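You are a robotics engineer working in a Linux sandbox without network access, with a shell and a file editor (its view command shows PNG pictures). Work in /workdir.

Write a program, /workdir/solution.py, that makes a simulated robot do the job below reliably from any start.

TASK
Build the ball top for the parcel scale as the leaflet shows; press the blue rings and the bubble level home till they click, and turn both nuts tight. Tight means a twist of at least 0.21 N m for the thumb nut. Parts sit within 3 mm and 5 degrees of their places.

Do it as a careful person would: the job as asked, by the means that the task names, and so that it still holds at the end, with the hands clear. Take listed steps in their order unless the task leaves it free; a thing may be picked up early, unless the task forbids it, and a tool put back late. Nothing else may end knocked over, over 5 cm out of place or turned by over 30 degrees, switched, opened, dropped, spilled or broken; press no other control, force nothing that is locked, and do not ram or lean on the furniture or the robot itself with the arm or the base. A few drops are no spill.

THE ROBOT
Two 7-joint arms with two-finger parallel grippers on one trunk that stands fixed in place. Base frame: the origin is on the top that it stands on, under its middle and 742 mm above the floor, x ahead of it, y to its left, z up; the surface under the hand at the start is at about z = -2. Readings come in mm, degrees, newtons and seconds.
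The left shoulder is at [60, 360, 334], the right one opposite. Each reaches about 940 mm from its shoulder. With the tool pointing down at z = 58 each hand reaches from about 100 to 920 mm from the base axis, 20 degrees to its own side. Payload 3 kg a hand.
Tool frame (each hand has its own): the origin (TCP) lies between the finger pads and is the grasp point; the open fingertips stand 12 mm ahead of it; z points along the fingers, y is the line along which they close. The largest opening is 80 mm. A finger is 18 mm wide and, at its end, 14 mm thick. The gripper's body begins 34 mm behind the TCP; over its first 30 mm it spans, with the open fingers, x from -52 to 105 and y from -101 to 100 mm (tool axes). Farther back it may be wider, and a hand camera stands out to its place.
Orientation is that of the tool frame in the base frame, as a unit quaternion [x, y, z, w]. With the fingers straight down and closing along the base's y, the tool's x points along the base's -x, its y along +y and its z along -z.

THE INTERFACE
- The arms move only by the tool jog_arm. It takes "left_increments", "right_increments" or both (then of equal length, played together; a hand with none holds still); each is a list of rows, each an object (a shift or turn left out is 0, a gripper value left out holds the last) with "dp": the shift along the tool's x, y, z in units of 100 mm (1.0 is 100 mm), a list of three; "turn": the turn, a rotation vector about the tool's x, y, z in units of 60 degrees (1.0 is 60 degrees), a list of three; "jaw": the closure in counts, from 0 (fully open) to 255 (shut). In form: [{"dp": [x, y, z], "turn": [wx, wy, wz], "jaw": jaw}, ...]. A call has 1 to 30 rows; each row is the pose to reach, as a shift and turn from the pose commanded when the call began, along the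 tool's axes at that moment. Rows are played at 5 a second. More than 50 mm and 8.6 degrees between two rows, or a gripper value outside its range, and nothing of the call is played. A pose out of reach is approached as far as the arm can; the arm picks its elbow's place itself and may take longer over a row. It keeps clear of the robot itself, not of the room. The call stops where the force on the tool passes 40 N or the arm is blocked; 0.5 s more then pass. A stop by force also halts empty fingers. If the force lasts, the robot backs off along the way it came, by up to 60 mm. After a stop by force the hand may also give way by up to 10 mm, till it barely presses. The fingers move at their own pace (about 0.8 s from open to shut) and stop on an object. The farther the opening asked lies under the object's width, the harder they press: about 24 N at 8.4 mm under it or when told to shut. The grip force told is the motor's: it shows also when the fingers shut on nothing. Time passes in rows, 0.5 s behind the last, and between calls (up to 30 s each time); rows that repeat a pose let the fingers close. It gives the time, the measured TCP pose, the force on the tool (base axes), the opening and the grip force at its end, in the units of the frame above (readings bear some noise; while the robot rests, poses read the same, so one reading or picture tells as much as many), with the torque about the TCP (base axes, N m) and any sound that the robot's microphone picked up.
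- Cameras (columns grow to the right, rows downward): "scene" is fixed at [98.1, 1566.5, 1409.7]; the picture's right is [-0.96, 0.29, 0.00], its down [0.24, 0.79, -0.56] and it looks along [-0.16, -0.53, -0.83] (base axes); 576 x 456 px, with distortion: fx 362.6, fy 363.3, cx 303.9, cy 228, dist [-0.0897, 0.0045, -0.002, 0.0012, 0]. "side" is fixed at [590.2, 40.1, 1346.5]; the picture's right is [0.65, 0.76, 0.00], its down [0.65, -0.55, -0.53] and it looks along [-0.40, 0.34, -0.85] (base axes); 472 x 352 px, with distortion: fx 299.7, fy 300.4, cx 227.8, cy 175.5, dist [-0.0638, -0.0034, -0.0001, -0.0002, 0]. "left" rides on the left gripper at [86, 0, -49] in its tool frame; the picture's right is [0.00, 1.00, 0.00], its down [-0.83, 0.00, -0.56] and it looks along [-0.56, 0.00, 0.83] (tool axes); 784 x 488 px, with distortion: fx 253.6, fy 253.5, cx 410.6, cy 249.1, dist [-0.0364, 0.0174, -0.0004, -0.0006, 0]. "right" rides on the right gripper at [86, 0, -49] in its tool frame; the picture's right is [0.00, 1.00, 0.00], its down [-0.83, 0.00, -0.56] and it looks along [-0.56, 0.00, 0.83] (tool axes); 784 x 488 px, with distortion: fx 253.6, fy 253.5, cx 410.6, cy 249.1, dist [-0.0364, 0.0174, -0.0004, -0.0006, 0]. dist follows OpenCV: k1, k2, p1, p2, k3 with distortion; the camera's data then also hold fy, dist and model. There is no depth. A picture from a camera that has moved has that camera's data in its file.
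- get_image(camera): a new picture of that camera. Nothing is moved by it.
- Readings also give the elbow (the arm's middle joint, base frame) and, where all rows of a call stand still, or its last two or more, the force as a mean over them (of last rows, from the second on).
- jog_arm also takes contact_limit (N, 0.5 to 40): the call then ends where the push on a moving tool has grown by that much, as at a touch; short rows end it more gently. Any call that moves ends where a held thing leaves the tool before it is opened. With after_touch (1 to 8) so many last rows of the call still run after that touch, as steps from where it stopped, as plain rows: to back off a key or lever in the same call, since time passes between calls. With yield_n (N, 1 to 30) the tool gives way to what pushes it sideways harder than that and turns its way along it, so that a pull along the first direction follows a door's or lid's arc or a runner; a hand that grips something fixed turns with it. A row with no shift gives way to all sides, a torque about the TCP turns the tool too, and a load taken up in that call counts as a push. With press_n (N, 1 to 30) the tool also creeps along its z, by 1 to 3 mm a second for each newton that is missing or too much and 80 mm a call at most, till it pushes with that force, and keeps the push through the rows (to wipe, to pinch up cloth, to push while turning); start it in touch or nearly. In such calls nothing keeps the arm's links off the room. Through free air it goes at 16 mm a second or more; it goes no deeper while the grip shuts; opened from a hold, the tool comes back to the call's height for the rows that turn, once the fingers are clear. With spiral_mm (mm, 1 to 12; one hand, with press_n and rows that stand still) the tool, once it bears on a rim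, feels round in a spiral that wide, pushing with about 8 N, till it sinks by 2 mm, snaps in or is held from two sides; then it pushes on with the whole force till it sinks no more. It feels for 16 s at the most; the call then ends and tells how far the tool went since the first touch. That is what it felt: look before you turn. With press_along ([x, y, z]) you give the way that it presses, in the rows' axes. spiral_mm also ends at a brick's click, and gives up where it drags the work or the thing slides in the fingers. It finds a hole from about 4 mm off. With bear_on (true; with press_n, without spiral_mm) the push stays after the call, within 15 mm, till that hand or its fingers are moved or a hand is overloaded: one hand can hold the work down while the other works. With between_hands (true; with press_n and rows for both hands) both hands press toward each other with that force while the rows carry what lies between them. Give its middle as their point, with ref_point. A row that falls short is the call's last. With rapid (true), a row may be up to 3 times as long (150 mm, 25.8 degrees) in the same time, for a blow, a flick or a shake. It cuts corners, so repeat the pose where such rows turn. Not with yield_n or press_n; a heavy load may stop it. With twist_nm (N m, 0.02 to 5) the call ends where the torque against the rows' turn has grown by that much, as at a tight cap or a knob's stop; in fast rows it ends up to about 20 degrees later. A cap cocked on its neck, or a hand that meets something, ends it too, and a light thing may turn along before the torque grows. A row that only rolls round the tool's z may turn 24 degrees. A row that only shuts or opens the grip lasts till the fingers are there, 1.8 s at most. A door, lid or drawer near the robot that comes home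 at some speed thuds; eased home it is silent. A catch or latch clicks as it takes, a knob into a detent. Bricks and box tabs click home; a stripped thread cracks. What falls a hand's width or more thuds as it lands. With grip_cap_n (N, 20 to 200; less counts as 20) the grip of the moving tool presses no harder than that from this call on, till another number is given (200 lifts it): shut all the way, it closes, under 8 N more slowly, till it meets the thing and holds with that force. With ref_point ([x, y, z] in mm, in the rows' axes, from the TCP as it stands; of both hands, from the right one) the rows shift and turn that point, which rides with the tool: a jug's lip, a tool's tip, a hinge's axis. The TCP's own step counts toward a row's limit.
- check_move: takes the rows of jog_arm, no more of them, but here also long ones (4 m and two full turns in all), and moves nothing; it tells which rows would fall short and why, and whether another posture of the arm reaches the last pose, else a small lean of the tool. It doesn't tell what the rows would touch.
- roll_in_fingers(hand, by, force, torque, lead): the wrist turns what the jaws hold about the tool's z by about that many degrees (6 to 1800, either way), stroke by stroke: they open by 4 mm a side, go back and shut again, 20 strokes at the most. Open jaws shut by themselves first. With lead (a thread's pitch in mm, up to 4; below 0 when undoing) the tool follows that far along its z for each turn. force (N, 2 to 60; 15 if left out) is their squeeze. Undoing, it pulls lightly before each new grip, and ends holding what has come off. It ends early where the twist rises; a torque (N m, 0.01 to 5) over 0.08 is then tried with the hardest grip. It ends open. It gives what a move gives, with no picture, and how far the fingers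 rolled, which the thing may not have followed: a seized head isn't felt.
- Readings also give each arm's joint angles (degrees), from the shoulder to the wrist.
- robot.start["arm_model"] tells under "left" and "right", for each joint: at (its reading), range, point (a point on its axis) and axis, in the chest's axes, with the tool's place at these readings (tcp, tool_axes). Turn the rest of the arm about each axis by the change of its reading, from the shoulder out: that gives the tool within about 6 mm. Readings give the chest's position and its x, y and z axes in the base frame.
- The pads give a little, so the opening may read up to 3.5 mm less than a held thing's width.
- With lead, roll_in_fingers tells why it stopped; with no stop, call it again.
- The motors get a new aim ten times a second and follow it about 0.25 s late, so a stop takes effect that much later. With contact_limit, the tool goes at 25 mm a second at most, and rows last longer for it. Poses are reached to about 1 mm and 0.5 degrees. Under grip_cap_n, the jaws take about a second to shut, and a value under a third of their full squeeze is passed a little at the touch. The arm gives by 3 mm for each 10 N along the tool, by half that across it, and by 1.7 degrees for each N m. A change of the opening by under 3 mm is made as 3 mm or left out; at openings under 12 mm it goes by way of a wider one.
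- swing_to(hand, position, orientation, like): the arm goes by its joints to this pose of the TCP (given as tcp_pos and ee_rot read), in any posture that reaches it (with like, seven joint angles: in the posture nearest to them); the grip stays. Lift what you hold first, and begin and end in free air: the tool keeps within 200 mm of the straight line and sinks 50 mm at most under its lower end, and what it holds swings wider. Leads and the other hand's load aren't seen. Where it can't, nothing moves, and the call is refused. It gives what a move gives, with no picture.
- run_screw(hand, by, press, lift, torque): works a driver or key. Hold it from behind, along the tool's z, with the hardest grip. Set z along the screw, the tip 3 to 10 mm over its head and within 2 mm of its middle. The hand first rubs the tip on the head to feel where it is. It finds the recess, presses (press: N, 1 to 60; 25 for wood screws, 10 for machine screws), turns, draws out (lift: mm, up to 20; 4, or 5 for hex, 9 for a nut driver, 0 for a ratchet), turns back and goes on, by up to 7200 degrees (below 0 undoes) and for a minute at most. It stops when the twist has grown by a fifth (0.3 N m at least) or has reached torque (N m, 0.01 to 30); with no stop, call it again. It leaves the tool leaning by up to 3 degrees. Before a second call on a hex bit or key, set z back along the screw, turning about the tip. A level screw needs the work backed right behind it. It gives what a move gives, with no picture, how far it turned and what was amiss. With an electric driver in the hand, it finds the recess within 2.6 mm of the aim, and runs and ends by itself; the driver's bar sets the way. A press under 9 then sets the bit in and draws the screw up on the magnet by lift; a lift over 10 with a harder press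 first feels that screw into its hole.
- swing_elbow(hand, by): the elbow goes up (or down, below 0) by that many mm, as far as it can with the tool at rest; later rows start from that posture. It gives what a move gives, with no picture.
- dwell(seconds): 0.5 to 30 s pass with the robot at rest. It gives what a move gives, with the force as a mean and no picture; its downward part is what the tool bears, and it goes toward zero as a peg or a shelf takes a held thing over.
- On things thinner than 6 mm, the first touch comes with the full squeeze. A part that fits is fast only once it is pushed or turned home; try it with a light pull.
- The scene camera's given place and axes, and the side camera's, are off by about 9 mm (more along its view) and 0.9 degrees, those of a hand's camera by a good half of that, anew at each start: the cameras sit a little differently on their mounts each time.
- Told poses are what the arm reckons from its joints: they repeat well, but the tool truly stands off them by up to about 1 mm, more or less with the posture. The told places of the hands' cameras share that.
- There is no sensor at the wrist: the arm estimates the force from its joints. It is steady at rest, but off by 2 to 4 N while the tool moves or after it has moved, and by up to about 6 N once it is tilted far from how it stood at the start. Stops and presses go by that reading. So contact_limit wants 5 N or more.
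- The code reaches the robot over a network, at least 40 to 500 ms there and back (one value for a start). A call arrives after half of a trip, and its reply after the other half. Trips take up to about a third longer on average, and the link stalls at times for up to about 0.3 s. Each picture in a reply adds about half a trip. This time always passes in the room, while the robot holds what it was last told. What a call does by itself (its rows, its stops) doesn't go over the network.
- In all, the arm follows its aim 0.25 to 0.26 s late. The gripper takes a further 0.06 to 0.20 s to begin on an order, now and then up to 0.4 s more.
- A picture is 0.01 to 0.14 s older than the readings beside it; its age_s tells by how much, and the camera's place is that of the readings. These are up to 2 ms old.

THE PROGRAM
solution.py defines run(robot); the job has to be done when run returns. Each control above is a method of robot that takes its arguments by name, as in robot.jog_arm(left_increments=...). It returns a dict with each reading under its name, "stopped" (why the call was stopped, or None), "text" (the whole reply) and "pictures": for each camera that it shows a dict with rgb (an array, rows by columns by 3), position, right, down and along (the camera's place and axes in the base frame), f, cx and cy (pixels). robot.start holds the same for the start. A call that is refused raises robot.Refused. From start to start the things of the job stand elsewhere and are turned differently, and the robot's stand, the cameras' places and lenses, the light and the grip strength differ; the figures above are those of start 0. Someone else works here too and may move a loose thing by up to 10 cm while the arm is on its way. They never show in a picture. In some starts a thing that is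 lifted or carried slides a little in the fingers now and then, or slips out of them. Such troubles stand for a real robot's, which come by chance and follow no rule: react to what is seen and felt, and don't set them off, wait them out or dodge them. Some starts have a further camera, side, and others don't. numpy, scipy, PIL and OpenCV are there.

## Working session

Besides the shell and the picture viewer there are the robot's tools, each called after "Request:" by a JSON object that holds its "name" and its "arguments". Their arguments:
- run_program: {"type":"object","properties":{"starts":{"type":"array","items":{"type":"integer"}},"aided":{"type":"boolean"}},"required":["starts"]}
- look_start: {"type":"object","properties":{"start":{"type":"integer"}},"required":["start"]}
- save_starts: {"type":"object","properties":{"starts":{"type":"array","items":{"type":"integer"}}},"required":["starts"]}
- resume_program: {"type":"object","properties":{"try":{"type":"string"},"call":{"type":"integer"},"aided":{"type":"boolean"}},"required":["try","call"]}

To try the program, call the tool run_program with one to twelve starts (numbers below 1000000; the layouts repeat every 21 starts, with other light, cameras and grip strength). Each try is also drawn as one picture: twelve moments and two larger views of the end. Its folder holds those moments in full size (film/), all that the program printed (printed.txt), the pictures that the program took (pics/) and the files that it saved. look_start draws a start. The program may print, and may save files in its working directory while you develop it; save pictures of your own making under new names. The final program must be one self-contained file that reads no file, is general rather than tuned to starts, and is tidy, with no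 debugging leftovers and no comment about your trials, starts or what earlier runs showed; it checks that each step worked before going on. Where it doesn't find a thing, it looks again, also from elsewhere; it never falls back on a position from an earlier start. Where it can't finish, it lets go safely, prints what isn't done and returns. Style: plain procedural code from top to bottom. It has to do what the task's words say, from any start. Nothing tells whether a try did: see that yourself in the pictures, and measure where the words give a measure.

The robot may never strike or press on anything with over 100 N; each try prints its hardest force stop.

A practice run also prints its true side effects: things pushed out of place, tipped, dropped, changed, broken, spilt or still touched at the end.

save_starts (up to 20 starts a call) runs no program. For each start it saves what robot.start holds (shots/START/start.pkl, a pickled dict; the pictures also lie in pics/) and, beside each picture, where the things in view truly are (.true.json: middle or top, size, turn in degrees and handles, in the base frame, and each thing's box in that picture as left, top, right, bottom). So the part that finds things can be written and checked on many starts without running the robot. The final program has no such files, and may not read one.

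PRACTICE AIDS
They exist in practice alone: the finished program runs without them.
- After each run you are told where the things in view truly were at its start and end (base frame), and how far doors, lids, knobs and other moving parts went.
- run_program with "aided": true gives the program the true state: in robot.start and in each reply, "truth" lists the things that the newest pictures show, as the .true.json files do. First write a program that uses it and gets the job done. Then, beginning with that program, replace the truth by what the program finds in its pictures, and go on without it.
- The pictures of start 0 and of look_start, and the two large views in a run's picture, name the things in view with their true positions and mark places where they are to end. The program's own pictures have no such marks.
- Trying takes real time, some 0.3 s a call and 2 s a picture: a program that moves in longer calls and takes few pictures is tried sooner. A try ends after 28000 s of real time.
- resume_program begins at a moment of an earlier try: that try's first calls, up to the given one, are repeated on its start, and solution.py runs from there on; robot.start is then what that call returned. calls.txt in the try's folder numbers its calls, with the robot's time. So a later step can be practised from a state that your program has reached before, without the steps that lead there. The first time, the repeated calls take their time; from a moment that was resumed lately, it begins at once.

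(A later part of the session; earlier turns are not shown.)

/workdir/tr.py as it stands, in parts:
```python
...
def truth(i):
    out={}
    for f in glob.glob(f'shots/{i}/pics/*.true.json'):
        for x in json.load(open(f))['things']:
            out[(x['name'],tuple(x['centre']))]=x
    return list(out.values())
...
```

```bash
cd /workdir; python sm.py 052; grep -n "passed" runs/052_start138/log.txt | head -3
```

```text
052_start138  SHIFT [0. 0.]|cu|cu|cu|cu|cu|ba|ba|ba|ba12|ba-12(0.52)|ri|ri HIT@305|ri|ri-12|ri-12|le held[ 1 0 -2 0 0]s|bas|nu 2100:T-0.05 2130:T-0.26|nu SLIP@515 FAIL@516 looka|nu 2100:T-0.06 2130:T-0.22
052_start139  SHIFT [0. 0.]|cu|cus|cu|cu|cu-12|ba|ba|ba|ba|ba|ri|ri|ri|ri SLIP@358 THUD@358 FAIL@358 looka|ri|ri-12|leR|ba12(0.55)|nu 2100:T-0.24 2130:T-0.24|nuR 2100:T-0.21 2130:T-0.19
052_start140  SHIFT [0. 0.]|cu|cu|cu|cu|cu12 SLIP@165 FAIL@165 looka|Uc~|cuR|ba|ba|ba|ba|ba|ri-12|ri|ri|riR|ri-12|le|ba|nu 2080:T-0.05 2110:T-0.05(0.52)|nus 2120:T-0.07 2150:T0.01
052_start141  SHIFT [0. 0.]|cus|cu SLIP@102 FAIL@103 looka|cu|cu FAIL@150 looka looka|cu|cu|ba|ba|ba|ba-12|ba-12|ri|ri|ri|ri-12|ri|les|bass|nu 2390:T-0.32 2420:T-0.22|nu 910:T0.02 1810:T-0.03 2460:T-0.14 2490:T0.04
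052_start142  SHIFT [0. 0.]|cu|cu|cu12|cu-12|cu12|ba|ba|baR|ba12|baR|ri|ri|riR|ri-12|riR-12|le-12|ba|nu 2110:T-0.13 2210:T-0.11 2240:T-0.19|nuR-36~|nuR 2100:T-0.4 2130:T-0.07
052_start143  SHIFT [0. 0.]|cu|cus|cu|cuR-12|cu-12|ba(0.17) FAIL@205 looka|ba|ba|ba|ba-12(0.58)|ri|ri|ri|ri12|ri-12|leR|ba|nu 2100:T-0.16 2130:T-0.15|nu 610:T0.01 2410:T-0.16 2440:T-0.06
444:305 544s/550 jog_a l [402.1 291.5  10.4] F [-2  0 -1] Mz 0.04 op 39.0 q [ 11  20   0 161  -1  -1 -28]  stopped in row 1 (left hand): F passed its limit at 40 N (the readings are from after the stop); cp is now the
```

View /workdir/runs/052_start142/film.png

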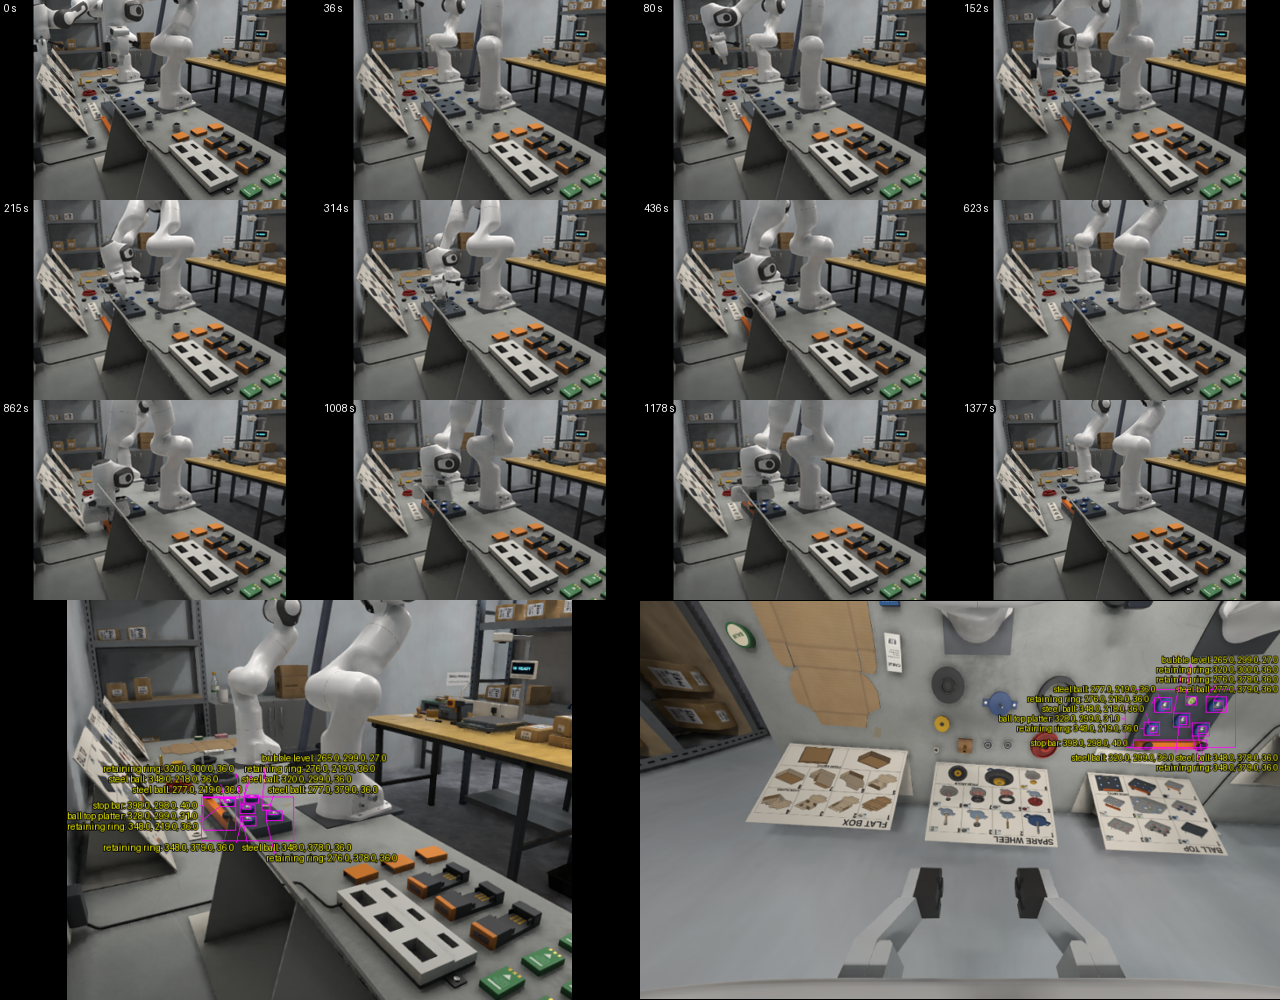

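```bash
cd /workdir && cat aq.sh; sh aq.sh 052_start138 298 309 | cut -c1-260; echo; sh aq.sh 052_start141 132 182 | cut -c1-240
```

```text
#!/bin/sh
# aq.sh run from to: log with joints
sed -n "/^$2 /,/^$3 /p" runs/$1/log.txt | grep -v "^saved" | sed -e 's/np.[a-z]*64//g' -e 's/ Mz [^ ]*//' -e 's/ [0-9]*s\/[0-9]* / /' -e 's/  */ /g' -e 's/stopped in row \([0-9]*\) ([a-z]* hand):/STOP\1/' -e 's/F changed by as much.*/touch/' -e 's/(the readings are.*//' -e 's/jog_a //' -e 's/\[ /[/g' -e 's/ \]/]/g'| cut -c1-${4:-200}
298 pic 72 left
 platter 0.58 [-0. -0.1 0.2 0.]
STEP ring (80, 20) [402.7 291.4 -4.8] left 0.4 True 52.0 pitch 0 [0 0 16 0 320] 0 [(5), (5)] [0. 0. 80.]
299 l [426.6 652.5 96.] F [-3 -1 1] op 52.1 q [-38 13 -1 144 1 23 -30] 
300 swing l [402.9 290.9 90.7] F [-2 0 0] op 52.1 q [6 1 6 165 -1 15 -28] dq 6
301 pic 73 left
 seen again ring 0.89 0.91 [0.1 0.5 -0.]
302 l [402.9 292.5 47.] F [-1 0 1] op 52.1 q [11 11 0 163 -1 6 -28] 
303 l [402.8 291.7 39.6] F [-2 -1 1] op 52.1 q [10 13 1 163 0 4 -29] 
304 l conta=6 [402.4 291.5 10.2] F [-3 -1 -1] op 52.1 q [10 20 1 161 -1 -1 -28] 
305 l [402.1 291.5 10.4] F [-2 0 -1] op 39.0 q [11 20 0 161 -1 -1 -28] STOP1 F passed its limit at 40 N 
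306 l [401.7 291.7 90.8] F [0 -3 0] op 39.0 q [9 0 2 165 1 14 -29] 
307 swing l [397.7 494.6 104.3] F [-2 -1 0] op 39.0 q [-7 -1 -15 163 -1 18 -91] dq 15
308 pic 74 left
 held ring 0.7 [-0.4 -0.2 -0.2] [-0. -0.]
 platter 0.68 [0. -0.4 -0. -0.]
309 l [397.4 494.8 72.] F [-1 -1 1] op 39.0 q [-8 7 -12 162 6 12 -96] 

132 pic 43 left
 platter 0.87 [0.1 -0.1 0.1 -0.1]
 check cup (80, 20) 1.04
STEP cup (0, -8) [651.8 564.9 -2.8] left 0.3 True 50.0 pitch 0 [0 0 38 0 290] 0 [(4), (5)] [0. 0. 80.]
133 l [468.7 363.6 113.4] F [-1 0 2] op 50.5 q [-8 3 7 155 -2 22 -70] 
134 swing l [652. 565.2 115.] F [-3 -1 2] op 50.5 q [-20 30 1 110 -1 40 -89] dq 1
135 pic 44 left
 seen again cup 0.92 0.74 [2.8 -1.6 0.1]
136 l [654.6 563.1 54.4] F [-1 -2 2] op 50.5 q [-20 38 1 109 -1 34 -88] 
137 l [654.3 563.4 45.8] F [-1 -2 1] op 50.5 q [-19 39 0 108 0 33 -89] 
138 l conta=6 [654.3 563.4 34.9] F [-2 0 3] op 50.5 q [-19 40 0 108 0 32 -89] 
139 l [654.3 563.4 34.9] F [-2 0 3] op 32.0 q [-19 40 0 108 0 32 -89] 
140 l [654. 563.5 114.7] F [0 -1 0] op 32.0 q [-19 30 0 110 0 40 -88] 
141 swing l [485.2 448.6 115.4] F [0 0 1] op 32.0 q [-13 6 2 150 0 24 -123] dq 2
142 pic 45 left
 held cup 0.76 [-0.7 0.1 1.3] [-0. -0.]
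 platter 0.85 [-0.6 0.6 -0.2 0.2]
143 l [484.4 448.5 81.9] F [0 -1 1] op 32.0 q [-13 12 1 150 -1 19 -122] 
144 pic 46 left
 held cup 0.71 [-0.1 0. 0.] [-0. -0.]
 platter 0.83 [0.5 -0.6 0.4 -0.2]
145 l [484. 447.7 73.5] F [0 0 1] op 32.0 q [-13 13 1 150 -1 17 -121] 
146 l [485.4 448. 67.8] F [0 -1 1] op 32.0 q [-13 14 1 149 -1 17 -122] 
 off [-0.4 0.5 3.8]
147 l conta=6 [485.5 447.9 63.] F [0 0 1] op 31.5 q [-13 15 1 149 -1 16 -122] STOP4 touch
148 l conta=6 [485.7 448. 52.6] F [-1 -1 3] op 0.0 q [-13 17 1 148 -1 14 -121] STOP6 touch
149 l conta=6 [485.8 448. 52.6] F [-2 -1 4] op 0.0 q [-13 17 1 148 -1 14 -121] STOP2 touch
 base 18.6
150 l [485.2 447.8 113.6] F [-1 1 2] op 0.0 q [-14 6 2 150 0 24 -122] 
FAILED
151 l [485.2 447.8 113.7] F [-1 0 2] op 80.0 q [-14 6 2 150 0 24 -122] 
152 swing l [525.1 456.1 209.8] F [0 0 1] op 80.0 q [-10 9 -2 123 0 70 0] dq 2
153 pic 47 left
154 swing l [466.9 478.2 232.9] F [1 -1 1] op 80.0 q [-14 -12 -1 148 -6 45 -69] dq 1
155 pic 48 left
156 swing l [431.1 460.8 238.3] F [0 0 2] op 80.0 q [-15 -20 0 156 0 45 -28] dq 0
157 pic 49 left
158 swing l [440.8 414.9 239.1] F [-1 1 1] op 80.0 q [-8 -20 0 155 0 45 29] dq 0
159 pic 50 left
160 swing l [480.4 413.4 232.9] F [-3 0 2] op 80.0 q [-8 -12 0 148 6 45 69] dq 1
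161 pic 51 left
 platter 0.85 [0.4 0.2 0.1 -0.]
 spotted cup -2 [(579.0, 696.0, 0.85), (522.0, 209.0, 0.42), (435.0, 240.0, 0.42), (573.0, 295.0, 0.38), (678.0, 631.0, 0.37), (656.0, 294.0, 0.36)] [('cup', [579.0, 696.0, -2.0, 0.0, 0.0], 0.89)]
 spotted fallen cup -2 [(740.0, 705.0, 0.38)] []
 spotted fallen cup 28 [(483.0, 447.0, 0.87)] [('fallen cup', [483.0, 448.0, 27.0, 192.0, 0.0], 0.52)]
 spotted stray cup 28 [(483.0, 448.0, 0.55)] [('stray cup', [483.0, 448.0, 28.0, 0.0, 0.0], 0.54)]
 looked about 5 ['cup'] []
162 l [480.2 413.4 232.9] F [-3 0 2] op 80.0 q [-8 -12 0 148 6 45 69] 
163 swing l [532.6 452.5 209.9] F [-2 -2 3] op 80.0 q [-8 10 -3 122 0 70 0] dq 3
164 pic 52 left
165 swing l [474.1 473.9 233.3] F [1 -1 2] op 80.0 q [-14 -11 0 147 -6 46 -69] dq 1
166 pic 53 left
167 swing l [438.6 457.8 238.8] F [0 0 1] op 80.0 q [-15 -19 1 154 0 45 -28] dq 1
168 pic 54 left
169 swing l [447.6 411.3 238.7] F [-1 1 2] op 80.0 q [-8 -19 0 154 0 45 29] dq 0
170 pic 55 left
171 swing l [486.7 410.2 233.1] F [-2 0 2] op 80.0 q [-9 -11 1 147 6 46 69] dq 2
172 pic 56 left
 platter 0.86 [-0.3 -0. 0.2 0.]
 spotted cup -2 [(579.0, 696.0, 0.87), (522.0, 208.0, 0.44), (435.0, 241.0, 0.41), (573.0, 296.0, 0.4), (624.0, 389.0, 0.39), (598.0, 343.0, 0.36)] [('cup', [579.0, 695.0, -2.0, 0.0, -0.0], 0.86)]
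 spotted cup 28 [(480.0, 446.0, 0.33)] []
 spotted fallen cup -2 [(749.0, 703.0, 0.39)] []
 spotted fallen cup 28 [(483.0, 447.0, 1.0)] [('fallen cup', [486.0, 446.0, 28.0, 241.0, -0.0], 0.49)]
 spotted stray cup -2 [(747.0, 703.0, 0.3)] []
 spotted stray cup 28 [(484.0, 448.0, 0.62)] [('stray cup', [484.0, 448.0, 28.0, 0.0, 0.0], 0.56)]
 looked about 5 ['cup'] []
 check cup (0, -8) 0.93
STEP cup (-80, -52) [452.8 814.5 -2.6] left 0.2 True 50.0 pitch 0 [0 0 38 0 90] 0 [(5), (5)] [0. 0. 80.]
173 l [486.7 410.2 233.2] F [-2 0 1] op 50.0 q [-9 -11 1 147 6 46 69] 
174 swing l [453.9 814.1 116.2] F [-2 1 1] op 50.0 q [-49 27 0 116 0 37 40] dq 0
175 pic 57 left
 seen again cup 0.76 0.59 [-1.3 3.2 0.1]
176 l [451.5 817.6 54.] F [0 0 3] op 50.0 q [-49 34 0 115 1 31 40] 
177 l [451.8 818. 46.9] F [-1 0 2] op 50.0 q [-49 35 -1 114 1 30 40] 
178 l conta=6 [451.4 817.8 35.3] F [0 1 1] op 50.0 q [-49 37 -1 114 1 29 40] 
179 l [451.4 817.7 34.9] F [0 1 0] op 31.5 q [-49 37 -1 114 1 29 40] 
180 l [451.2 817.2 115.4] F [-2 1 -1] op 31.5 q [-48 27 -1 116 1 37 40] 
181 swing l [488.2 539. 115.7] F [-1 0 -2] op 31.5 q [-22 10 0 144 0 26 87] dq 0
182 pic 58 left
```

```bash
cd /workdir && sh aq.sh 052_start143 194 220 | cut -c1-240; cat t91.py
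```

```text
194 l [436.5 -97. 14.3] F [0 -2 0] op 23.9 q [48 39 3 115 -4 26 -155] 
195 l [436.7 -97.3 93.9] F [1 -2 -2] op 23.9 q [48 28 3 118 -2 34 -156] 
196 swing l [368.4 168.9 100.3] F [-1 -2 0] op 23.9 q [30 0 2 163 -1 17 -179] dq 2
197 pic 54 left
 held ball 0.39 [0.3 0. 0.4] [0. 0.]
 platter 0.82 [-0.6 -0.4 -0.4 -0.]
198 l [368.5 167.9 67.3] F [1 -1 1] op 23.9 q [30 8 2 162 -2 11 -178] 
199 pic 55 left
 held ball 0.34 [0. 0. 0.] [0. 0.]
 platter 0.82 [-0.5 -0.2 0.2 0.]
200 l [367.3 167.4 59.4] F [1 -2 1] op 23.9 q [30 9 2 162 -3 9 -177] 
201 l [367.9 167.6 54.2] F [0 -1 0] op 23.9 q [29 11 2 161 -2 8 -178] 
 off [-0.2 0.1 4.6]
202 l conta=6 [368.2 167.8 46.1] F [0 -2 1] op 23.9 q [29 12 2 161 -2 6 -177] 
 base 38.5
 in [-0.5 -0.3 38.5]
203 l [368.2 167.9 46.2] F [0 -2 1] op 32.7 q [29 12 2 161 -2 6 -177] 
204 l [368.1 168.2 99.1] F [-2 -1 0] op 32.7 q [28 0 4 163 0 16 -179] 
205 pic 56 left
 platter 0.85 [0.4 0.1 -0.1 0.]
 check ball (-80, 20) 0.17
FAILED
206 l [368.2 168.2 99.5] F [-2 -1 0] op 80.2 q [28 0 4 163 0 17 -179] 
207 swing l [362. 64.7 202.9] F [0 0 -1] op 80.2 q [34 2 10 134 0 66 0] dq 10
208 pic 57 left
209 swing l [347.3 125.4 225.7] F [-2 -3 0] op 80.2 q [40 -21 0 158 -5 44 -70] dq 0
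210 pic 58 left
211 swing l [313.6 144.9 231.2] F [1 -3 2] op 80.2 q [40 -30 0 165 0 45 -29] dq 1
212 pic 59 left
213 swing l [280.7 111.4 231.5] F [1 -1 1] op 80.2 q [47 -30 2 165 1 46 28] dq 1
214 pic 60 left
215 swing l [301.9 77.9 225.3] F [-1 -1 1] op 80.2 q [47 -21 2 158 6 44 69] dq 2
216 pic 61 left
 platter 0.85 [0.7 0.5 -0.1 -0.2]
 looked about 5 ['ball'] [('ball', 460.0, -176.0, -10.0, 0.67)]
 check ball (-80, 20) 0.87
STEP ball (80, 20) [213.9 -73.5 -8.8] left 0.3 True 37.0 pitch 0 [0 0 18 0 330] 0 [(5), (5)] [0. 0. 80.]
217 l [301.6 77.9 225.3] F [-1 -1 1] op 36.9 q [47 -21 2 158 6 44 69] 
218 swing l [214.1 -73.7 88.7] F [1 -2 1] op 36.9 q [67 14 3 145 -2 22 42] dq 3
219 pic 62 left
 seen again ball 0.98 0.44 [0. 0. 0.]
220 l [213.6 -73.8 42.4] F [-1 -1 2] op 36.9 q [69 21 1 144 -1 15 42] 
from ld import *
d='runs/'+sys.argv[1]; x,y,h=map(float,sys.argv[2].split(',')); ims=[]
ns=[m['n'] for m,_ in metas(d)]
for n in sys.argv[3:]:
    a,b=(n.split('-')*2)[:2]
    for i,k in enumerate(ns):
        if int(a)<=k<=int(b):
            w,v=pic(d,i,state(d,max(k-1,80))); P=np.array([x,y,w.bench+10]); c=project(v,P[None])[0]; r=int(h*253/np.linalg.norm(camera_pose(v)[0]-P))
            im=cv2.resize(cv2.getRectSubPix(np.ascontiguousarray(np.clip(v.rgb,0,255).astype(np.uint8)),(2*r,2*r),tuple(map(float,c))),(240,240),interpolation=cv2.INTER_CUBIC)
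            cv2.putText(im,f'{k} p{i}',(2,14),0,.5,(255,0,0),1); ims.append(im)
show(ims,min(6,len(ims)),sys.argv[0] and __import__('os').environ.get('O','a'))
```

```bash
cd /workdir && cat tr.py; python - <<'E'
from tr import *
import numpy as np
for s in (6,27,48,69,90,111,132):
    t=truth(s)
    print(s)
    try:
        for x in t:
            print('   ',x)
    except Exception as e: print(e)
    break
E
```

```text
import json, glob
def truth(i):
    out={}
    for f in glob.glob(f'shots/{i}/pics/*.true.json'):
        for x in json.load(open(f))['things']:
            out[(x['name'],tuple(x['centre']))]=x
    return list(out.values())
if __name__=='__main__':
    from collections import Counter
    for i in range(23):
        t=truth(i)
        print(i, dict(Counter(x['name'] for x in t)), [(x['name'],x['tilt'],x['size']) for x in t if x['tilt'] and x['name']!='steel ball'])
    print(set((x['name'],tuple(x['size'])) for i in range(23) for x in truth(i)))
    print(set(k for i in range(23) for x in truth(i) for k in x))
6
    {'name': 'ball top platter', 'centre': [613.0, 747.0, 29.0], 'size': [240.0, 170.0, 67.0], 'yaw': 53.0, 'tilt': 0, 'foot_top_z': [-4.0, 63.0], 'box': [342, 286, 466, 369]}
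    {'name': 'ball cup', 'centre': [724.0, 918.0, 12.0], 'size': [38.0, 38.0, 32.0], 'yaw': 4.0, 'tilt': 0, 'foot_top_z': [-4.0, 28.0], 'box': [461, 351, 476, 368]}
    {'name': 'steel ball', 'centre': [738.0, 633.0, 13.0], 'size': [25.0, 25.0, 25.0], 'yaw': 59.0, 'tilt': 0, 'foot_top_z': [0.0, 26.0], 'box': [357, 356, 367, 367]}
    {'name': 'ball cup', 'centre': [744.0, 1064.0, 12.0], 'size': [38.0, 38.0, 32.0], 'yaw': 20.0, 'tilt': 0, 'foot_top_z': [-4.0, 28.0]}
    {'name': 'steel ball', 'centre': [709.0, 397.0, 8.0], 'size': [25.0, 25.0, 25.0], 'yaw': -138.0, 'tilt': 0, 'foot_top_z': [-4.0, 21.0]}
    {'name': 'ball cup', 'centre': [590.0, 1053.0, 12.0], 'size': [38.0, 38.0, 32.0], 'yaw': 84.0, 'tilt': 0, 'foot_top_z': [-4.0, 28.0], 'box': [524, 318, 542, 337]}
    {'name': 'steel ball', 'centre': [550.0, 925.0, 8.0], 'size': [25.0, 25.0, 25.0], 'yaw': 168.0, 'tilt': 0, 'foot_top_z': [-4.0, 21.0], 'box': [476, 309, 487, 320]}
    {'name': 'ball cup', 'centre': [658.0, 1002.0, 12.0], 'size': [38.0, 38.0, 32.0], 'yaw': 80.0, 'tilt': 0, 'foot_top_z': [-4.0, 28.0]}
    {'name': 'steel ball', 'centre': [659.0, 930.0, 8.0], 'size': [25.0, 25.0, 25.0], 'yaw': -7.0, 'tilt': 0, 'foot_top_z': [-4.0, 21.0], 'box': [471, 338, 481, 349]}
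    {'name': 'ball cup', 'centre': [856.0, 836.0, 12.0], 'size': [38.0, 38.0, 32.0], 'yaw': 111.0, 'tilt': 0, 'foot_top_z': [-4.0, 28.0], 'box': [429, 377, 441, 392]}
    {'name': 'steel ball', 'centre': [662.0, 468.0, 8.0], 'size': [25.0, 25.0, 25.0], 'yaw': -46.0, 'tilt': 0, 'foot_top_z': [-4.0, 21.0], 'box': [295, 337, 301, 345]}
    {'name': 'stop bar', 'centre': [965.0, 875.0, 9.0], 'size': [220.0, 20.0, 26.0], 'yaw': -47.0, 'tilt': 0, 'foot_top_z': [-4.0, 22.0], 'box': [423, 384, 476, 416]}
    {'name': 'retaining ring', 'centre': [484.0, 826.0, 1.0], 'size': [40.0, 40.0, 12.0], 'yaw': 66.0, 'tilt': 0, 'foot_top_z': [-4.0, 7.0], 'box': [431, 282, 450, 298]}
    {'name': 'retaining ring', 'centre': [513.0, 584.0, 1.0], 'size': [40.0, 40.0, 12.0], 'yaw': -83.0, 'tilt': 0, 'foot_top_z': [-4.0, 7.0], 'box': [321, 291, 341, 307]}
    {'name': 'retaining ring', 'centre': [798.0, 782.0, 1.0], 'size': [40.0, 40.0, 12.0], 'yaw': -162.0, 'tilt': 0, 'foot_top_z': [-4.0, 7.0], 'box': [410, 366, 424, 376]}
    {'name': 'retaining ring', 'centre': [577.0, 550.0, 1.0], 'size': [40.0, 40.0, 12.0], 'yaw': 133.0, 'tilt': 0, 'foot_top_z': [-4.0, 7.0], 'box': [312, 311, 331, 325]}
```

Request:
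{"name": "run_program", "arguments": {"starts": [144,145,146,148,149,150]}}

```text
start 144: the program ran to its end; ended at 1612 s after 797 calls; force stops 0; side effects: none; picture: runs/053_start144/film.png
truly, at the start (base frame, mm): ball top platter middle [351.0, 279.0, 33.0], turned -101.0 degrees; ball cup middle [515.0, 426.0, 15.0], turned -48.0 degrees; steel ball middle [455.0, 23.0, 12.0], turned 92.0 degrees; ball cup middle [147.0, 481.0, 15.0], turned -146.0 degrees; steel ball middle [309.0, 121.0, 12.0], turned -72.0 degrees; ball cup middle [382.0, 480.0, 15.0], turned -125.0 degrees; steel ball middle [555.0, 277.0, 12.0], turned 8.0 degrees; ball cup middle [219.0, 444.0, 15.0], turned -16.0 degrees; steel ball middle [378.0, 100.0, 12.0], turned -28.0 degrees; ball cup middle [314.0, 503.0, 15.0], turned 171.0 degrees; steel ball middle [201.0, 231.0, 12.0], turned -75.0 degrees; stop bar middle [549.0, 517.0, 12.0], turned 169.0 degrees; retaining ring middle [548.0, -48.0, 5.0], turned 62.0 degrees; retaining ring middle [253.0, 56.0, 5.0], turned 172.0 degrees; retaining ring middle [225.0, 306.0, 5.0], turned 176.0 degrees; retaining ring middle [196.0, 162.0, 5.0], turned -36.0 degrees
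truly, at the end (base frame, mm): ball top platter middle [350.0, 280.0, 33.0], turned -101.0 degrees; ball cup middle [355.0, 198.0, 25.0], turned -128.0 degrees; steel ball middle [341.0, 281.0, 38.0], turned 72.0 degrees; ball cup middle [284.0, 211.0, 25.0], turned -84.0 degrees; steel ball middle [355.0, 198.0, 38.0], turned -61.0 degrees; ball cup middle [384.0, 355.0, 25.0], turned -85.0 degrees; steel ball middle [284.0, 211.0, 38.0], turned -170.0 degrees; ball cup middle [342.0, 281.0, 25.0], turned -19.0 degrees; steel ball middle [384.0, 354.0, 38.0], turned 74.0 degrees; ball cup middle [313.0, 368.0, 25.0], turned 62.0 degrees; steel ball middle [314.0, 368.0, 38.0], turned -19.0 degrees; stop bar middle [418.0, 267.0, 42.0], turned 80.0 degrees; retaining ring middle [284.0, 211.0, 38.0], turned -156.0 degrees; retaining ring middle [355.0, 198.0, 38.0], turned 179.0 degrees; retaining ring middle [313.0, 368.0, 38.0], turned -165.0 degrees; retaining ring middle [342.0, 281.0, 38.0], turned -7.0 degrees
The ball top is built.

start 145: the program ran to its end; ended at 918 s after 580 calls; force stops 0; side effects: none; picture: runs/053_start145/film.png
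truly, at the start (base frame, mm): ball top platter middle [344.0, 97.0, 25.0], turned 81.0 degrees; ball cup middle [466.0, 399.0, 8.0], turned 71.0 degrees; steel ball middle [332.0, 420.0, 4.0], turned -64.0 degrees; ball cup middle [319.0, 338.0, 8.0], turned 154.0 degrees; steel ball middle [559.0, 244.0, 4.0], turned -39.0 degrees; ball cup middle [392.0, 300.0, 8.0], turned 99.0 degrees; steel ball middle [494.0, 139.0, 9.0], turned 14.0 degrees; ball cup middle [243.0, 280.0, 8.0], turned -6.0 degrees; steel ball middle [73.0, -75.0, 4.0], turned -76.0 degrees; ball cup middle [176.0, 217.0, 8.0], turned -128.0 degrees; steel ball middle [562.0, -178.0, 4.0], turned -18.0 degrees; stop bar middle [526.0, 296.0, 5.0], turned -99.0 degrees; retaining ring middle [178.0, 71.0, -2.0], turned 15.0 degrees; retaining ring middle [230.0, -83.0, -2.0], turned 161.0 degrees; retaining ring middle [295.0, -95.0, -2.0], turned 25.0 degrees; retaining ring middle [411.0, -177.0, -2.0], turned -159.0 degrees
truly, at the end (base frame, mm): ball top platter middle [343.0, 97.0, 25.0], turned 81.0 degrees; ball cup middle [351.0, 95.0, 18.0], turned 7.0 degrees; steel ball middle [310.0, 21.0, 30.0], turned 73.0 degrees; ball cup middle [336.0, 179.0, 18.0], turned 34.0 degrees; steel ball middle [351.0, 95.0, 30.0], turned -173.0 degrees; ball cup middle [311.0, 21.0, 18.0], turned 20.0 degrees; steel ball middle [336.0, 179.0, 30.0], turned -113.0 degrees; ball cup middle [406.0, 168.0, 18.0], turned -46.0 degrees; steel ball middle [407.0, 168.0, 30.0], turned -87.0 degrees; ball cup middle [382.0, 9.0, 18.0], turned 85.0 degrees; steel ball middle [383.0, 9.0, 30.0], turned -106.0 degrees; stop bar middle [274.0, 108.0, 35.0], turned 81.0 degrees; retaining ring middle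 [311.0, 21.0, 31.0], turned 97.0 degrees; retaining ring middle [382.0, 9.0, 31.0], turned 172.0 degrees; retaining ring middle [336.0, 179.0, 31.0], turned 175.0 degrees; retaining ring middle [406.0, 168.0, 31.0], turned -78.0 degrees
The ball top is built.

start 146: the program ran to its end; ended at 1385 s after 695 calls; force stops 0; side effects: none; picture: runs/053_start146/film.png
truly, at the start (base frame, mm): ball top platter middle [345.0, 304.0, 24.0], turned -96.0 degrees; ball cup middle [199.0, 520.0, 6.0], turned -92.0 degrees; steel ball middle [434.0, -16.0, 3.0], turned -15.0 degrees; ball cup middle [200.0, 360.0, 6.0], turned 69.0 degrees; steel ball middle [536.0, 474.0, 3.0], turned -163.0 degrees; ball cup middle [452.0, 499.0, 6.0], turned 63.0 degrees; steel ball middle [540.0, 140.0, 3.0], turned -64.0 degrees; ball cup middle [194.0, 454.0, 6.0], turned -143.0 degrees; steel ball middle [258.0, 97.0, 3.0], turned 163.0 degrees; ball cup middle [297.0, 504.0, 6.0], turned -50.0 degrees; steel ball middle [489.0, 55.0, 3.0], turned 170.0 degrees; stop bar middle [611.0, 560.0, 3.0], turned -171.0 degrees; retaining ring middle [58.0, 223.0, -4.0], turned 74.0 degrees; retaining ring middle [184.0, 6.0, -4.0], turned 128.0 degrees; retaining ring middle [213.0, 277.0, -4.0], turned -20.0 degrees; retaining ring middle [328.0, 22.0, -4.0], turned -79.0 degrees
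truly, at the end (base frame, mm): ball top platter middle [345.0, 304.0, 24.0], turned -96.0 degrees; steel ball middle [374.0, 382.0, 29.0], turned -141.0 degrees; ball cup middle [286.0, 229.0, 16.0], turned 51.0 degrees; steel ball middle [302.0, 389.0, 29.0], turned -33.0 degrees; ball cup middle [373.0, 382.0, 16.0], turned -173.0 degrees; steel ball middle [286.0, 229.0, 29.0], turned 36.0 degrees; steel ball middle [357.0, 223.0, 29.0], turned -144.0 degrees; ball cup middle [357.0, 223.0, 16.0], turned 11.0 degrees; steel ball middle [337.0, 306.0, 29.0], turned -45.0 degrees; stop bar middle [416.0, 298.0, 33.0], turned 84.0 degrees; retaining ring middle [286.0, 229.0, 29.0], turned 178.0 degrees; retaining ring middle [337.0, 306.0, 29.0], turned -157.0 degrees; retaining ring middle [302.0, 389.0, 29.0], turned -17.0 degrees; retaining ring middle [373.0, 382.0, 29.0], turned 146.0 degrees; retaining ring middle [357.0, 223.0, 29.0], turned -138.0 degrees; bubble level middle [283.0, 311.0, 20.0], turned -21.0 degrees
The ball top is built.

start 148: the program ran to its end; ended at 1081 s after 706 calls; force stops 0; side effects: none; picture: runs/053_start148/film.png
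truly, at the start (base frame, mm): ball top platter middle [381.0, 424.0, 25.0], turned -101.0 degrees; ball cup middle [237.0, 393.0, 7.0], turned -15.0 degrees; steel ball middle [405.0, 637.0, 4.0], turned 107.0 degrees; ball cup middle [182.0, 582.0, 7.0], turned 63.0 degrees; steel ball middle [407.0, 195.0, 4.0], turned -121.0 degrees; ball cup middle [269.0, 691.0, 7.0], turned 128.0 degrees; steel ball middle [260.0, 464.0, 4.0], turned 81.0 degrees; ball cup middle [338.0, 688.0, 7.0], turned 97.0 degrees; steel ball middle [492.0, 95.0, 4.0], turned 163.0 degrees; ball cup middle [568.0, 552.0, 7.0], turned -136.0 degrees; steel ball middle [488.0, 147.0, 4.0], turned 163.0 degrees; stop bar middle [616.0, 626.0, 4.0], turned 176.0 degrees; retaining ring middle [256.0, 266.0, -3.0], turned 88.0 degrees; retaining ring middle [260.0, 165.0, -3.0], turned -3.0 degrees; retaining ring middle [331.0, 230.0, -3.0], turned 60.0 degrees; retaining ring middle [155.0, 360.0, -3.0], turned 115.0 degrees
truly, at the end (base frame, mm): ball top platter middle [381.0, 424.0, 25.0], turned -101.0 degrees; ball cup middle [316.0, 356.0, 17.0], turned 8.0 degrees; steel ball middle [417.0, 500.0, 30.0], turned 118.0 degrees; ball cup middle [345.0, 513.0, 17.0], turned -108.0 degrees; steel ball middle [374.0, 426.0, 30.0], turned -55.0 degrees; ball cup middle [386.0, 342.0, 17.0], turned 37.0 degrees; steel ball middle [315.0, 356.0, 30.0], turned 51.0 degrees; ball cup middle [416.0, 500.0, 17.0], turned 157.0 degrees; steel ball middle [386.0, 342.0, 30.0], turned -159.0 degrees; ball cup middle [374.0, 426.0, 17.0], turned -137.0 degrees; steel ball middle [345.0, 513.0, 30.0], turned -127.0 degrees; stop bar middle [616.0, 626.0, 4.0], turned 176.0 degrees; retaining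 ring middle [374.0, 426.0, 30.0], turned -173.0 degrees; retaining ring middle [416.0, 500.0, 30.0], turned -115.0 degrees; retaining ring middle [386.0, 342.0, 30.0], turned -171.0 degrees; retaining ring middle [155.0, 360.0, -3.0], turned 115.0 degrees
Not finished: no ring is in sight and in reach. Not fitted: 1 x ring, 1 x level, 1 x bar, 2 x nut

start 149: the program ran to its end; ended at 309 s after 176 calls; force stops 0; side effects: none; picture: runs/053_start149/film.png
truly, at the start (base frame, mm): ball top platter middle [628.0, 664.0, 29.0], turned -123.0 degrees; ball cup middle [758.0, 937.0, 12.0], turned 50.0 degrees; steel ball middle [772.0, 568.0, 8.0], turned -81.0 degrees; ball cup middle [491.0, 875.0, 12.0], turned 155.0 degrees; steel ball middle [548.0, 404.0, 8.0], turned -153.0 degrees; ball cup middle [732.0, 814.0, 12.0], turned 94.0 degrees; steel ball middle [644.0, 270.0, 8.0], turned 86.0 degrees; ball cup middle [561.0, 855.0, 12.0], turned 90.0 degrees; steel ball middle [678.0, 852.0, 8.0], turned -129.0 degrees; ball cup middle [430.0, 771.0, 12.0], turned 61.0 degrees; steel ball middle [642.0, 432.0, 14.0], turned 58.0 degrees; stop bar middle [861.0, 778.0, 9.0], turned -123.0 degrees; retaining ring middle [378.0, 664.0, 1.0], turned -25.0 degrees; retaining ring middle [593.0, 355.0, 1.0], turned 90.0 degrees; retaining ring middle [435.0, 542.0, 1.0], turned 52.0 degrees; retaining ring middle [524.0, 500.0, 1.0], turned -28.0 degrees
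truly, at the end (base frame, mm): ball top platter middle [628.0, 664.0, 29.0], turned -123.0 degrees; ball cup middle [758.0, 937.0, 12.0], turned 50.0 degrees; steel ball middle [772.0, 568.0, 8.0], turned -81.0 degrees; ball cup middle [601.0, 586.0, 22.0], turned 62.0 degrees; steel ball middle [548.0, 404.0, 8.0], turned -153.0 degrees; ball cup middle [621.0, 668.0, 22.0], turned 62.0 degrees; steel ball middle [644.0, 270.0, 8.0], turned 86.0 degrees; ball cup middle [628.0, 760.0, 22.0], turned -73.0 degrees; steel ball middle [678.0, 852.0, 8.0], turned -129.0 degrees; ball cup middle [688.0, 721.0, 22.0], turned 8.0 degrees; steel ball middle [642.0, 432.0, 14.0], turned 58.0 degrees; stop bar middle [861.0, 778.0, 9.0], turned -123.0 degrees; retaining ring middle [378.0, 664.0, 1.0], turned -25.0 degrees; retaining ring middle [593.0, 355.0, 1.0], turned 90.0 degrees; retaining ring middle [435.0, 542.0, 1.0], turned 52.0 degrees; retaining ring middle [524.0, 500.0, 1.0], turned -28.0 degrees
Not finished: no cup is in sight and in reach. Not fitted: 1 x cup, 5 x ball, 5 x ring, 1 x level, 1 x bar, 2 x nut

start 150: the program ran to its end; ended at 1042 s after 644 calls; force stops 0; side effects: none; picture: runs/053_start150/film.png
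truly, at the start (base frame, mm): ball top platter middle [287.0, 132.0, 24.0], turned 174.0 degrees; ball cup middle [282.0, 381.0, 7.0], turned 56.0 degrees; steel ball middle [507.0, 145.0, 3.0], turned 13.0 degrees; ball cup middle [279.0, 278.0, 7.0], turned -99.0 degrees; steel ball middle [512.0, 267.0, 3.0], turned -25.0 degrees; ball cup middle [314.0, -53.0, 7.0], turned -22.0 degrees; steel ball middle [296.0, -121.0, 3.0], turned -168.0 degrees; ball cup middle [196.0, 369.0, 7.0], turned 88.0 degrees; steel ball middle [499.0, 6.0, 3.0], turned 95.0 degrees; ball cup middle [378.0, 289.0, 7.0], turned -166.0 degrees; steel ball middle [511.0, 213.0, 3.0], turned 106.0 degrees; stop bar middle [458.0, 291.0, 4.0], turned -96.0 degrees; retaining ring middle [229.0, -69.0, -4.0], turned -20.0 degrees; retaining ring middle [251.0, -6.0, -4.0], turned -92.0 degrees; retaining ring middle [392.0, -100.0, -4.0], turned -15.0 degrees; retaining ring middle [157.0, -174.0, -4.0], turned -31.0 degrees
truly, at the end (base frame, mm): ball top platter middle [287.0, 133.0, 24.0], turned 173.0 degrees; ball cup middle [372.0, 175.0, 17.0], turned 139.0 degrees; steel ball middle [364.0, 103.0, 29.0], turned -20.0 degrees; ball cup middle [288.0, 141.0, 17.0], turned -105.0 degrees; steel ball middle [213.0, 194.0, 29.0], turned 110.0 degrees; ball cup middle [204.0, 122.0, 17.0], turned -89.0 degrees; steel ball middle [204.0, 122.0, 29.0], turned 120.0 degrees; ball cup middle [213.0, 193.0, 17.0], turned 108.0 degrees; steel ball middle [373.0, 176.0, 29.0], turned 103.0 degrees; ball cup middle [364.0, 103.0, 17.0], turned -171.0 degrees; steel ball middle [288.0, 141.0, 29.0], turned 143.0 degrees; stop bar middle [279.0, 63.0, 34.0], turned 173.0 degrees;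 retaining ring middle [364.0, 103.0, 29.0], turned -20.0 degrees; retaining ring middle [204.0, 122.0, 29.0], turned -9.0 degrees; retaining ring middle [372.0, 175.0, 29.0], turned -162.0 degrees; retaining ring middle [288.0, 141.0, 29.0], turned -108.0 degrees
The ball top is built.
```

```bash
cd /workdir; python sm.py 053 | cut -c1-420; df -h . | tail -1; du -sh shots runs
```

```text
053_start144  SHIFT [0. 0.]|cu|cu SLIP@102 FAIL@103 looka|cu|cu-12|Uc-12~|cu|cu46~|cuR|ba|ba|ba|baR-12 held[-2 0 -5 0 0](-0.07) FAIL@338 looka|ba-12(-0.15) FAIL@369 looka|ri|ri|riR|riR SLIP@461 FAIL@462 looka|riR-12|riR|le|ba|nu 290:T0.05 2320:T-0.06 2350:T-0.16|nu SLIP@679 FAIL@679 looka|Un~ SLIP@711 FAIL@712 looka|nu 2100:T-0.14 2130:T-0.18
053_start145  SHIFT [0. 0.]|cu held[3 0 0 0 0]|cu|cu|cuR-12|cuR-12|ba|ba|ba|ba-12|ba-24|ri|ri|ri|ri|ri|les|ba|nu 2100:T0.04 2420:T-0.29 2450:T-0.08|nuR 2120:T-0.25 2150:T-0.33
053_start146  SHIFT [0. 0.]|cu|cu FAIL@105 looka|cu|cu-12|cu-12|cu-12|ba|ba|ba|ba|ba-24|ri|ris|riR|ri12|riR-33~|riR-12|les|ba-12s|nus 580:T0.02 1160:T0.01 2060:T0.02 2700:T-0.06 3030:T0.03 3060:T-0.05|nus 2110:T-0.03 2140:T-0.07
053_start148  SHIFT [0. 0.]|cu|cu|cu|cu|cu12|ba|ba|ba|ba|ba24(0.55) looka(0.01) looke|ri looka(0.0) looke|riR looka(0.0) looke|ri-12 looka(0.0) looke|ri-12 looka(0.0) looke
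053_start149  SHIFT [0. 0.]|cu|cu|cu12|cu looka(0.16) looke
053_start150  SHIFT [0. 0.]|cus|cu|cuR|cu-12|cuR-33~|cuR-12|ba|ba|ba|ba|baR(0.25) FAIL@313 looka|ri|riR|ri-12|ri|riR SLIP@434 FAIL@434 looka|riR|leR|bas|nu 2100:T-0.16 2130:T-0.06|nu 2090:T-0.03 2120:T0.03
/dev/vda        252G   12G   70G  14% /
220M	shots
9.1G	runs
```

Request:
{"name": "save_starts", "arguments": {"starts": [1008,1009,1010,1011,1012,1013,1014,1015,1016,1017,1018,1019,1020,1021,1022,1023,1024,1025,1026,1027]}}

```text
shots/1008: start.pkl, pics/000_scene.true.json, pics/000_right.true.json, pics/000_left.true.json, pics/000_side.true.json
shots/1009: start.pkl, pics/000_scene.true.json, pics/000_right.true.json, pics/000_left.true.json, pics/000_side.true.json
shots/1010: start.pkl, pics/000_scene.true.json, pics/000_right.true.json, pics/000_left.true.json, pics/000_side.true.json
shots/1011: start.pkl, pics/000_scene.true.json, pics/000_right.true.json, pics/000_left.true.json, pics/000_side.true.json
shots/1012: start.pkl, pics/000_scene.true.json, pics/000_right.true.json, pics/000_left.true.json, pics/000_side.true.json
shots/1013: start.pkl, pics/000_scene.true.json, pics/000_right.true.json, pics/000_left.true.json, pics/000_side.true.json
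shots/1014: start.pkl, pics/000_scene.true.json, pics/000_right.true.json, pics/000_left.true.json, pics/000_side.true.json
shots/1015: start.pkl, pics/000_scene.true.json, pics/000_right.true.json, pics/000_left.true.json, pics/000_side.true.json
shots/1016: start.pkl, pics/000_scene.true.json, pics/000_right.true.json, pics/000_left.true.json, pics/000_side.true.json
shots/1017: start.pkl, pics/000_scene.true.json, pics/000_right.true.json, pics/000_left.true.json, pics/000_side.true.json
shots/1018: start.pkl, pics/000_scene.true.json, pics/000_right.true.json, pics/000_left.true.json, pics/000_side.true.json
shots/1019: start.pkl, pics/000_scene.true.json, pics/000_right.true.json, pics/000_left.true.json, pics/000_side.true.json
shots/1020: start.pkl, pics/000_scene.true.json, pics/000_right.true.json, pics/000_left.true.json, pics/000_side.true.json
shots/1021: start.pkl, pics/000_scene.true.json, pics/000_right.true.json, pics/000_left.true.json, pics/000_side.true.json
shots/1022: start.pkl, pics/000_scene.true.json, pics/000_right.true.json, pics/000_left.true.json, pics/000_side.true.json
shots/1023: start.pkl, pics/000_scene.true.json, pics/000_right.true.json, pics/000_left.true.json, pics/000_side.true.json
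shots/1024: start.pkl, pics/000_scene.true.json, pics/000_right.true.json, pics/000_left.true.json, pics/000_side.true.json
shots/1025: start.pkl, pics/000_scene.true.json, pics/000_right.true.json, pics/000_left.true.json, pics/000_side.true.json
shots/1026: start.pkl, pics/000_scene.true.json, pics/000_right.true.json, pics/000_left.true.json, pics/000_side.true.json
shots/1027: start.pkl, pics/000_scene.true.json, pics/000_right.true.json, pics/000_left.true.json, pics/000_side.true.json
```

Request:
{"name": "save_starts", "arguments": {"starts": [1028,1029,1030,1031,1032,1033,1034,1035,1036,1037,1038,1039,1040,1041,1042,1043,1044,1045,1046,1047]}}

```text
shots/1028: start.pkl, pics/000_scene.true.json, pics/000_right.true.json, pics/000_left.true.json, pics/000_side.true.json
shots/1029: start.pkl, pics/000_scene.true.json, pics/000_right.true.json, pics/000_left.true.json, pics/000_side.true.json
shots/1030: start.pkl, pics/000_scene.true.json, pics/000_right.true.json, pics/000_left.true.json, pics/000_side.true.json
shots/1031: start.pkl, pics/000_scene.true.json, pics/000_right.true.json, pics/000_left.true.json, pics/000_side.true.json
shots/1032: start.pkl, pics/000_scene.true.json, pics/000_right.true.json, pics/000_left.true.json, pics/000_side.true.json
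shots/1033: start.pkl, pics/000_scene.true.json, pics/000_right.true.json, pics/000_left.true.json, pics/000_side.true.json
shots/1034: start.pkl, pics/000_scene.true.json, pics/000_right.true.json, pics/000_left.true.json, pics/000_side.true.json
shots/1035: start.pkl, pics/000_scene.true.json, pics/000_right.true.json, pics/000_left.true.json, pics/000_side.true.json
shots/1036: start.pkl, pics/000_scene.true.json, pics/000_right.true.json, pics/000_left.true.json, pics/000_side.true.json
shots/1037: start.pkl, pics/000_scene.true.json, pics/000_right.true.json, pics/000_left.true.json, pics/000_side.true.json
shots/1038: start.pkl, pics/000_scene.true.json, pics/000_right.true.json, pics/000_left.true.json, pics/000_side.true.json
shots/1039: start.pkl, pics/000_scene.true.json, pics/000_right.true.json, pics/000_left.true.json, pics/000_side.true.json
shots/1040: start.pkl, pics/000_scene.true.json, pics/000_right.true.json, pics/000_left.true.json, pics/000_side.true.json
shots/1041: start.pkl, pics/000_scene.true.json, pics/000_right.true.json, pics/000_left.true.json, pics/000_side.true.json
shots/1042: start.pkl, pics/000_scene.true.json, pics/000_right.true.json, pics/000_left.true.json, pics/000_side.true.json
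shots/1043: start.pkl, pics/000_scene.true.json, pics/000_right.true.json, pics/000_left.true.json, pics/000_side.true.json
shots/1044: start.pkl, pics/000_scene.true.json, pics/000_right.true.json, pics/000_left.true.json, pics/000_side.true.json
shots/1045: start.pkl, pics/000_scene.true.json, pics/000_right.true.json, pics/000_left.true.json, pics/000_side.true.json
shots/1046: start.pkl, pics/000_scene.true.json, pics/000_right.true.json, pics/000_left.true.json, pics/000_side.true.json
shots/1047: start.pkl, pics/000_scene.true.json, pics/000_right.true.json, pics/000_left.true.json, pics/000_side.true.json
```

Request:
{"name": "save_starts", "arguments": {"starts": [1048,1049,1050,1051,1052,1053,1054,1055,1056,1057,1058,1059,1060,1061,1062,1063,1064,1065,1066,1067]}}

```text
shots/1048: start.pkl, pics/000_scene.true.json, pics/000_right.true.json, pics/000_left.true.json, pics/000_side.true.json
shots/1049: start.pkl, pics/000_scene.true.json, pics/000_right.true.json, pics/000_left.true.json, pics/000_side.true.json
shots/1050: start.pkl, pics/000_scene.true.json, pics/000_right.true.json, pics/000_left.true.json, pics/000_side.true.json
shots/1051: start.pkl, pics/000_scene.true.json, pics/000_right.true.json, pics/000_left.true.json, pics/000_side.true.json
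shots/1052: start.pkl, pics/000_scene.true.json, pics/000_right.true.json, pics/000_left.true.json, pics/000_side.true.json
shots/1053: start.pkl, pics/000_scene.true.json, pics/000_right.true.json, pics/000_left.true.json, pics/000_side.true.json
shots/1054: start.pkl, pics/000_scene.true.json, pics/000_right.true.json, pics/000_left.true.json, pics/000_side.true.json
shots/1055: start.pkl, pics/000_scene.true.json, pics/000_right.true.json, pics/000_left.true.json, pics/000_side.true.json
shots/1056: start.pkl, pics/000_scene.true.json, pics/000_right.true.json, pics/000_left.true.json, pics/000_side.true.json
shots/1057: start.pkl, pics/000_scene.true.json, pics/000_right.true.json, pics/000_left.true.json, pics/000_side.true.json
shots/1058: start.pkl, pics/000_scene.true.json, pics/000_right.true.json, pics/000_left.true.json, pics/000_side.true.json
shots/1059: start.pkl, pics/000_scene.true.json, pics/000_right.true.json, pics/000_left.true.json, pics/000_side.true.json
shots/1060: start.pkl, pics/000_scene.true.json, pics/000_right.true.json, pics/000_left.true.json, pics/000_side.true.json
shots/1061: start.pkl, pics/000_scene.true.json, pics/000_right.true.json, pics/000_left.true.json, pics/000_side.true.json
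shots/1062: start.pkl, pics/000_scene.true.json, pics/000_right.true.json, pics/000_left.true.json, pics/000_side.true.json
shots/1063: start.pkl, pics/000_scene.true.json, pics/000_right.true.json, pics/000_left.true.json, pics/000_side.true.json
shots/1064: start.pkl, pics/000_scene.true.json, pics/000_right.true.json, pics/000_left.true.json, pics/000_side.true.json
shots/1065: start.pkl, pics/000_scene.true.json, pics/000_right.true.json, pics/000_left.true.json, pics/000_side.true.json
shots/1066: start.pkl, pics/000_scene.true.json, pics/000_right.true.json, pics/000_left.true.json, pics/000_side.true.json
shots/1067: start.pkl, pics/000_scene.true.json, pics/000_right.true.json, pics/000_left.true.json, pics/000_side.true.json
```

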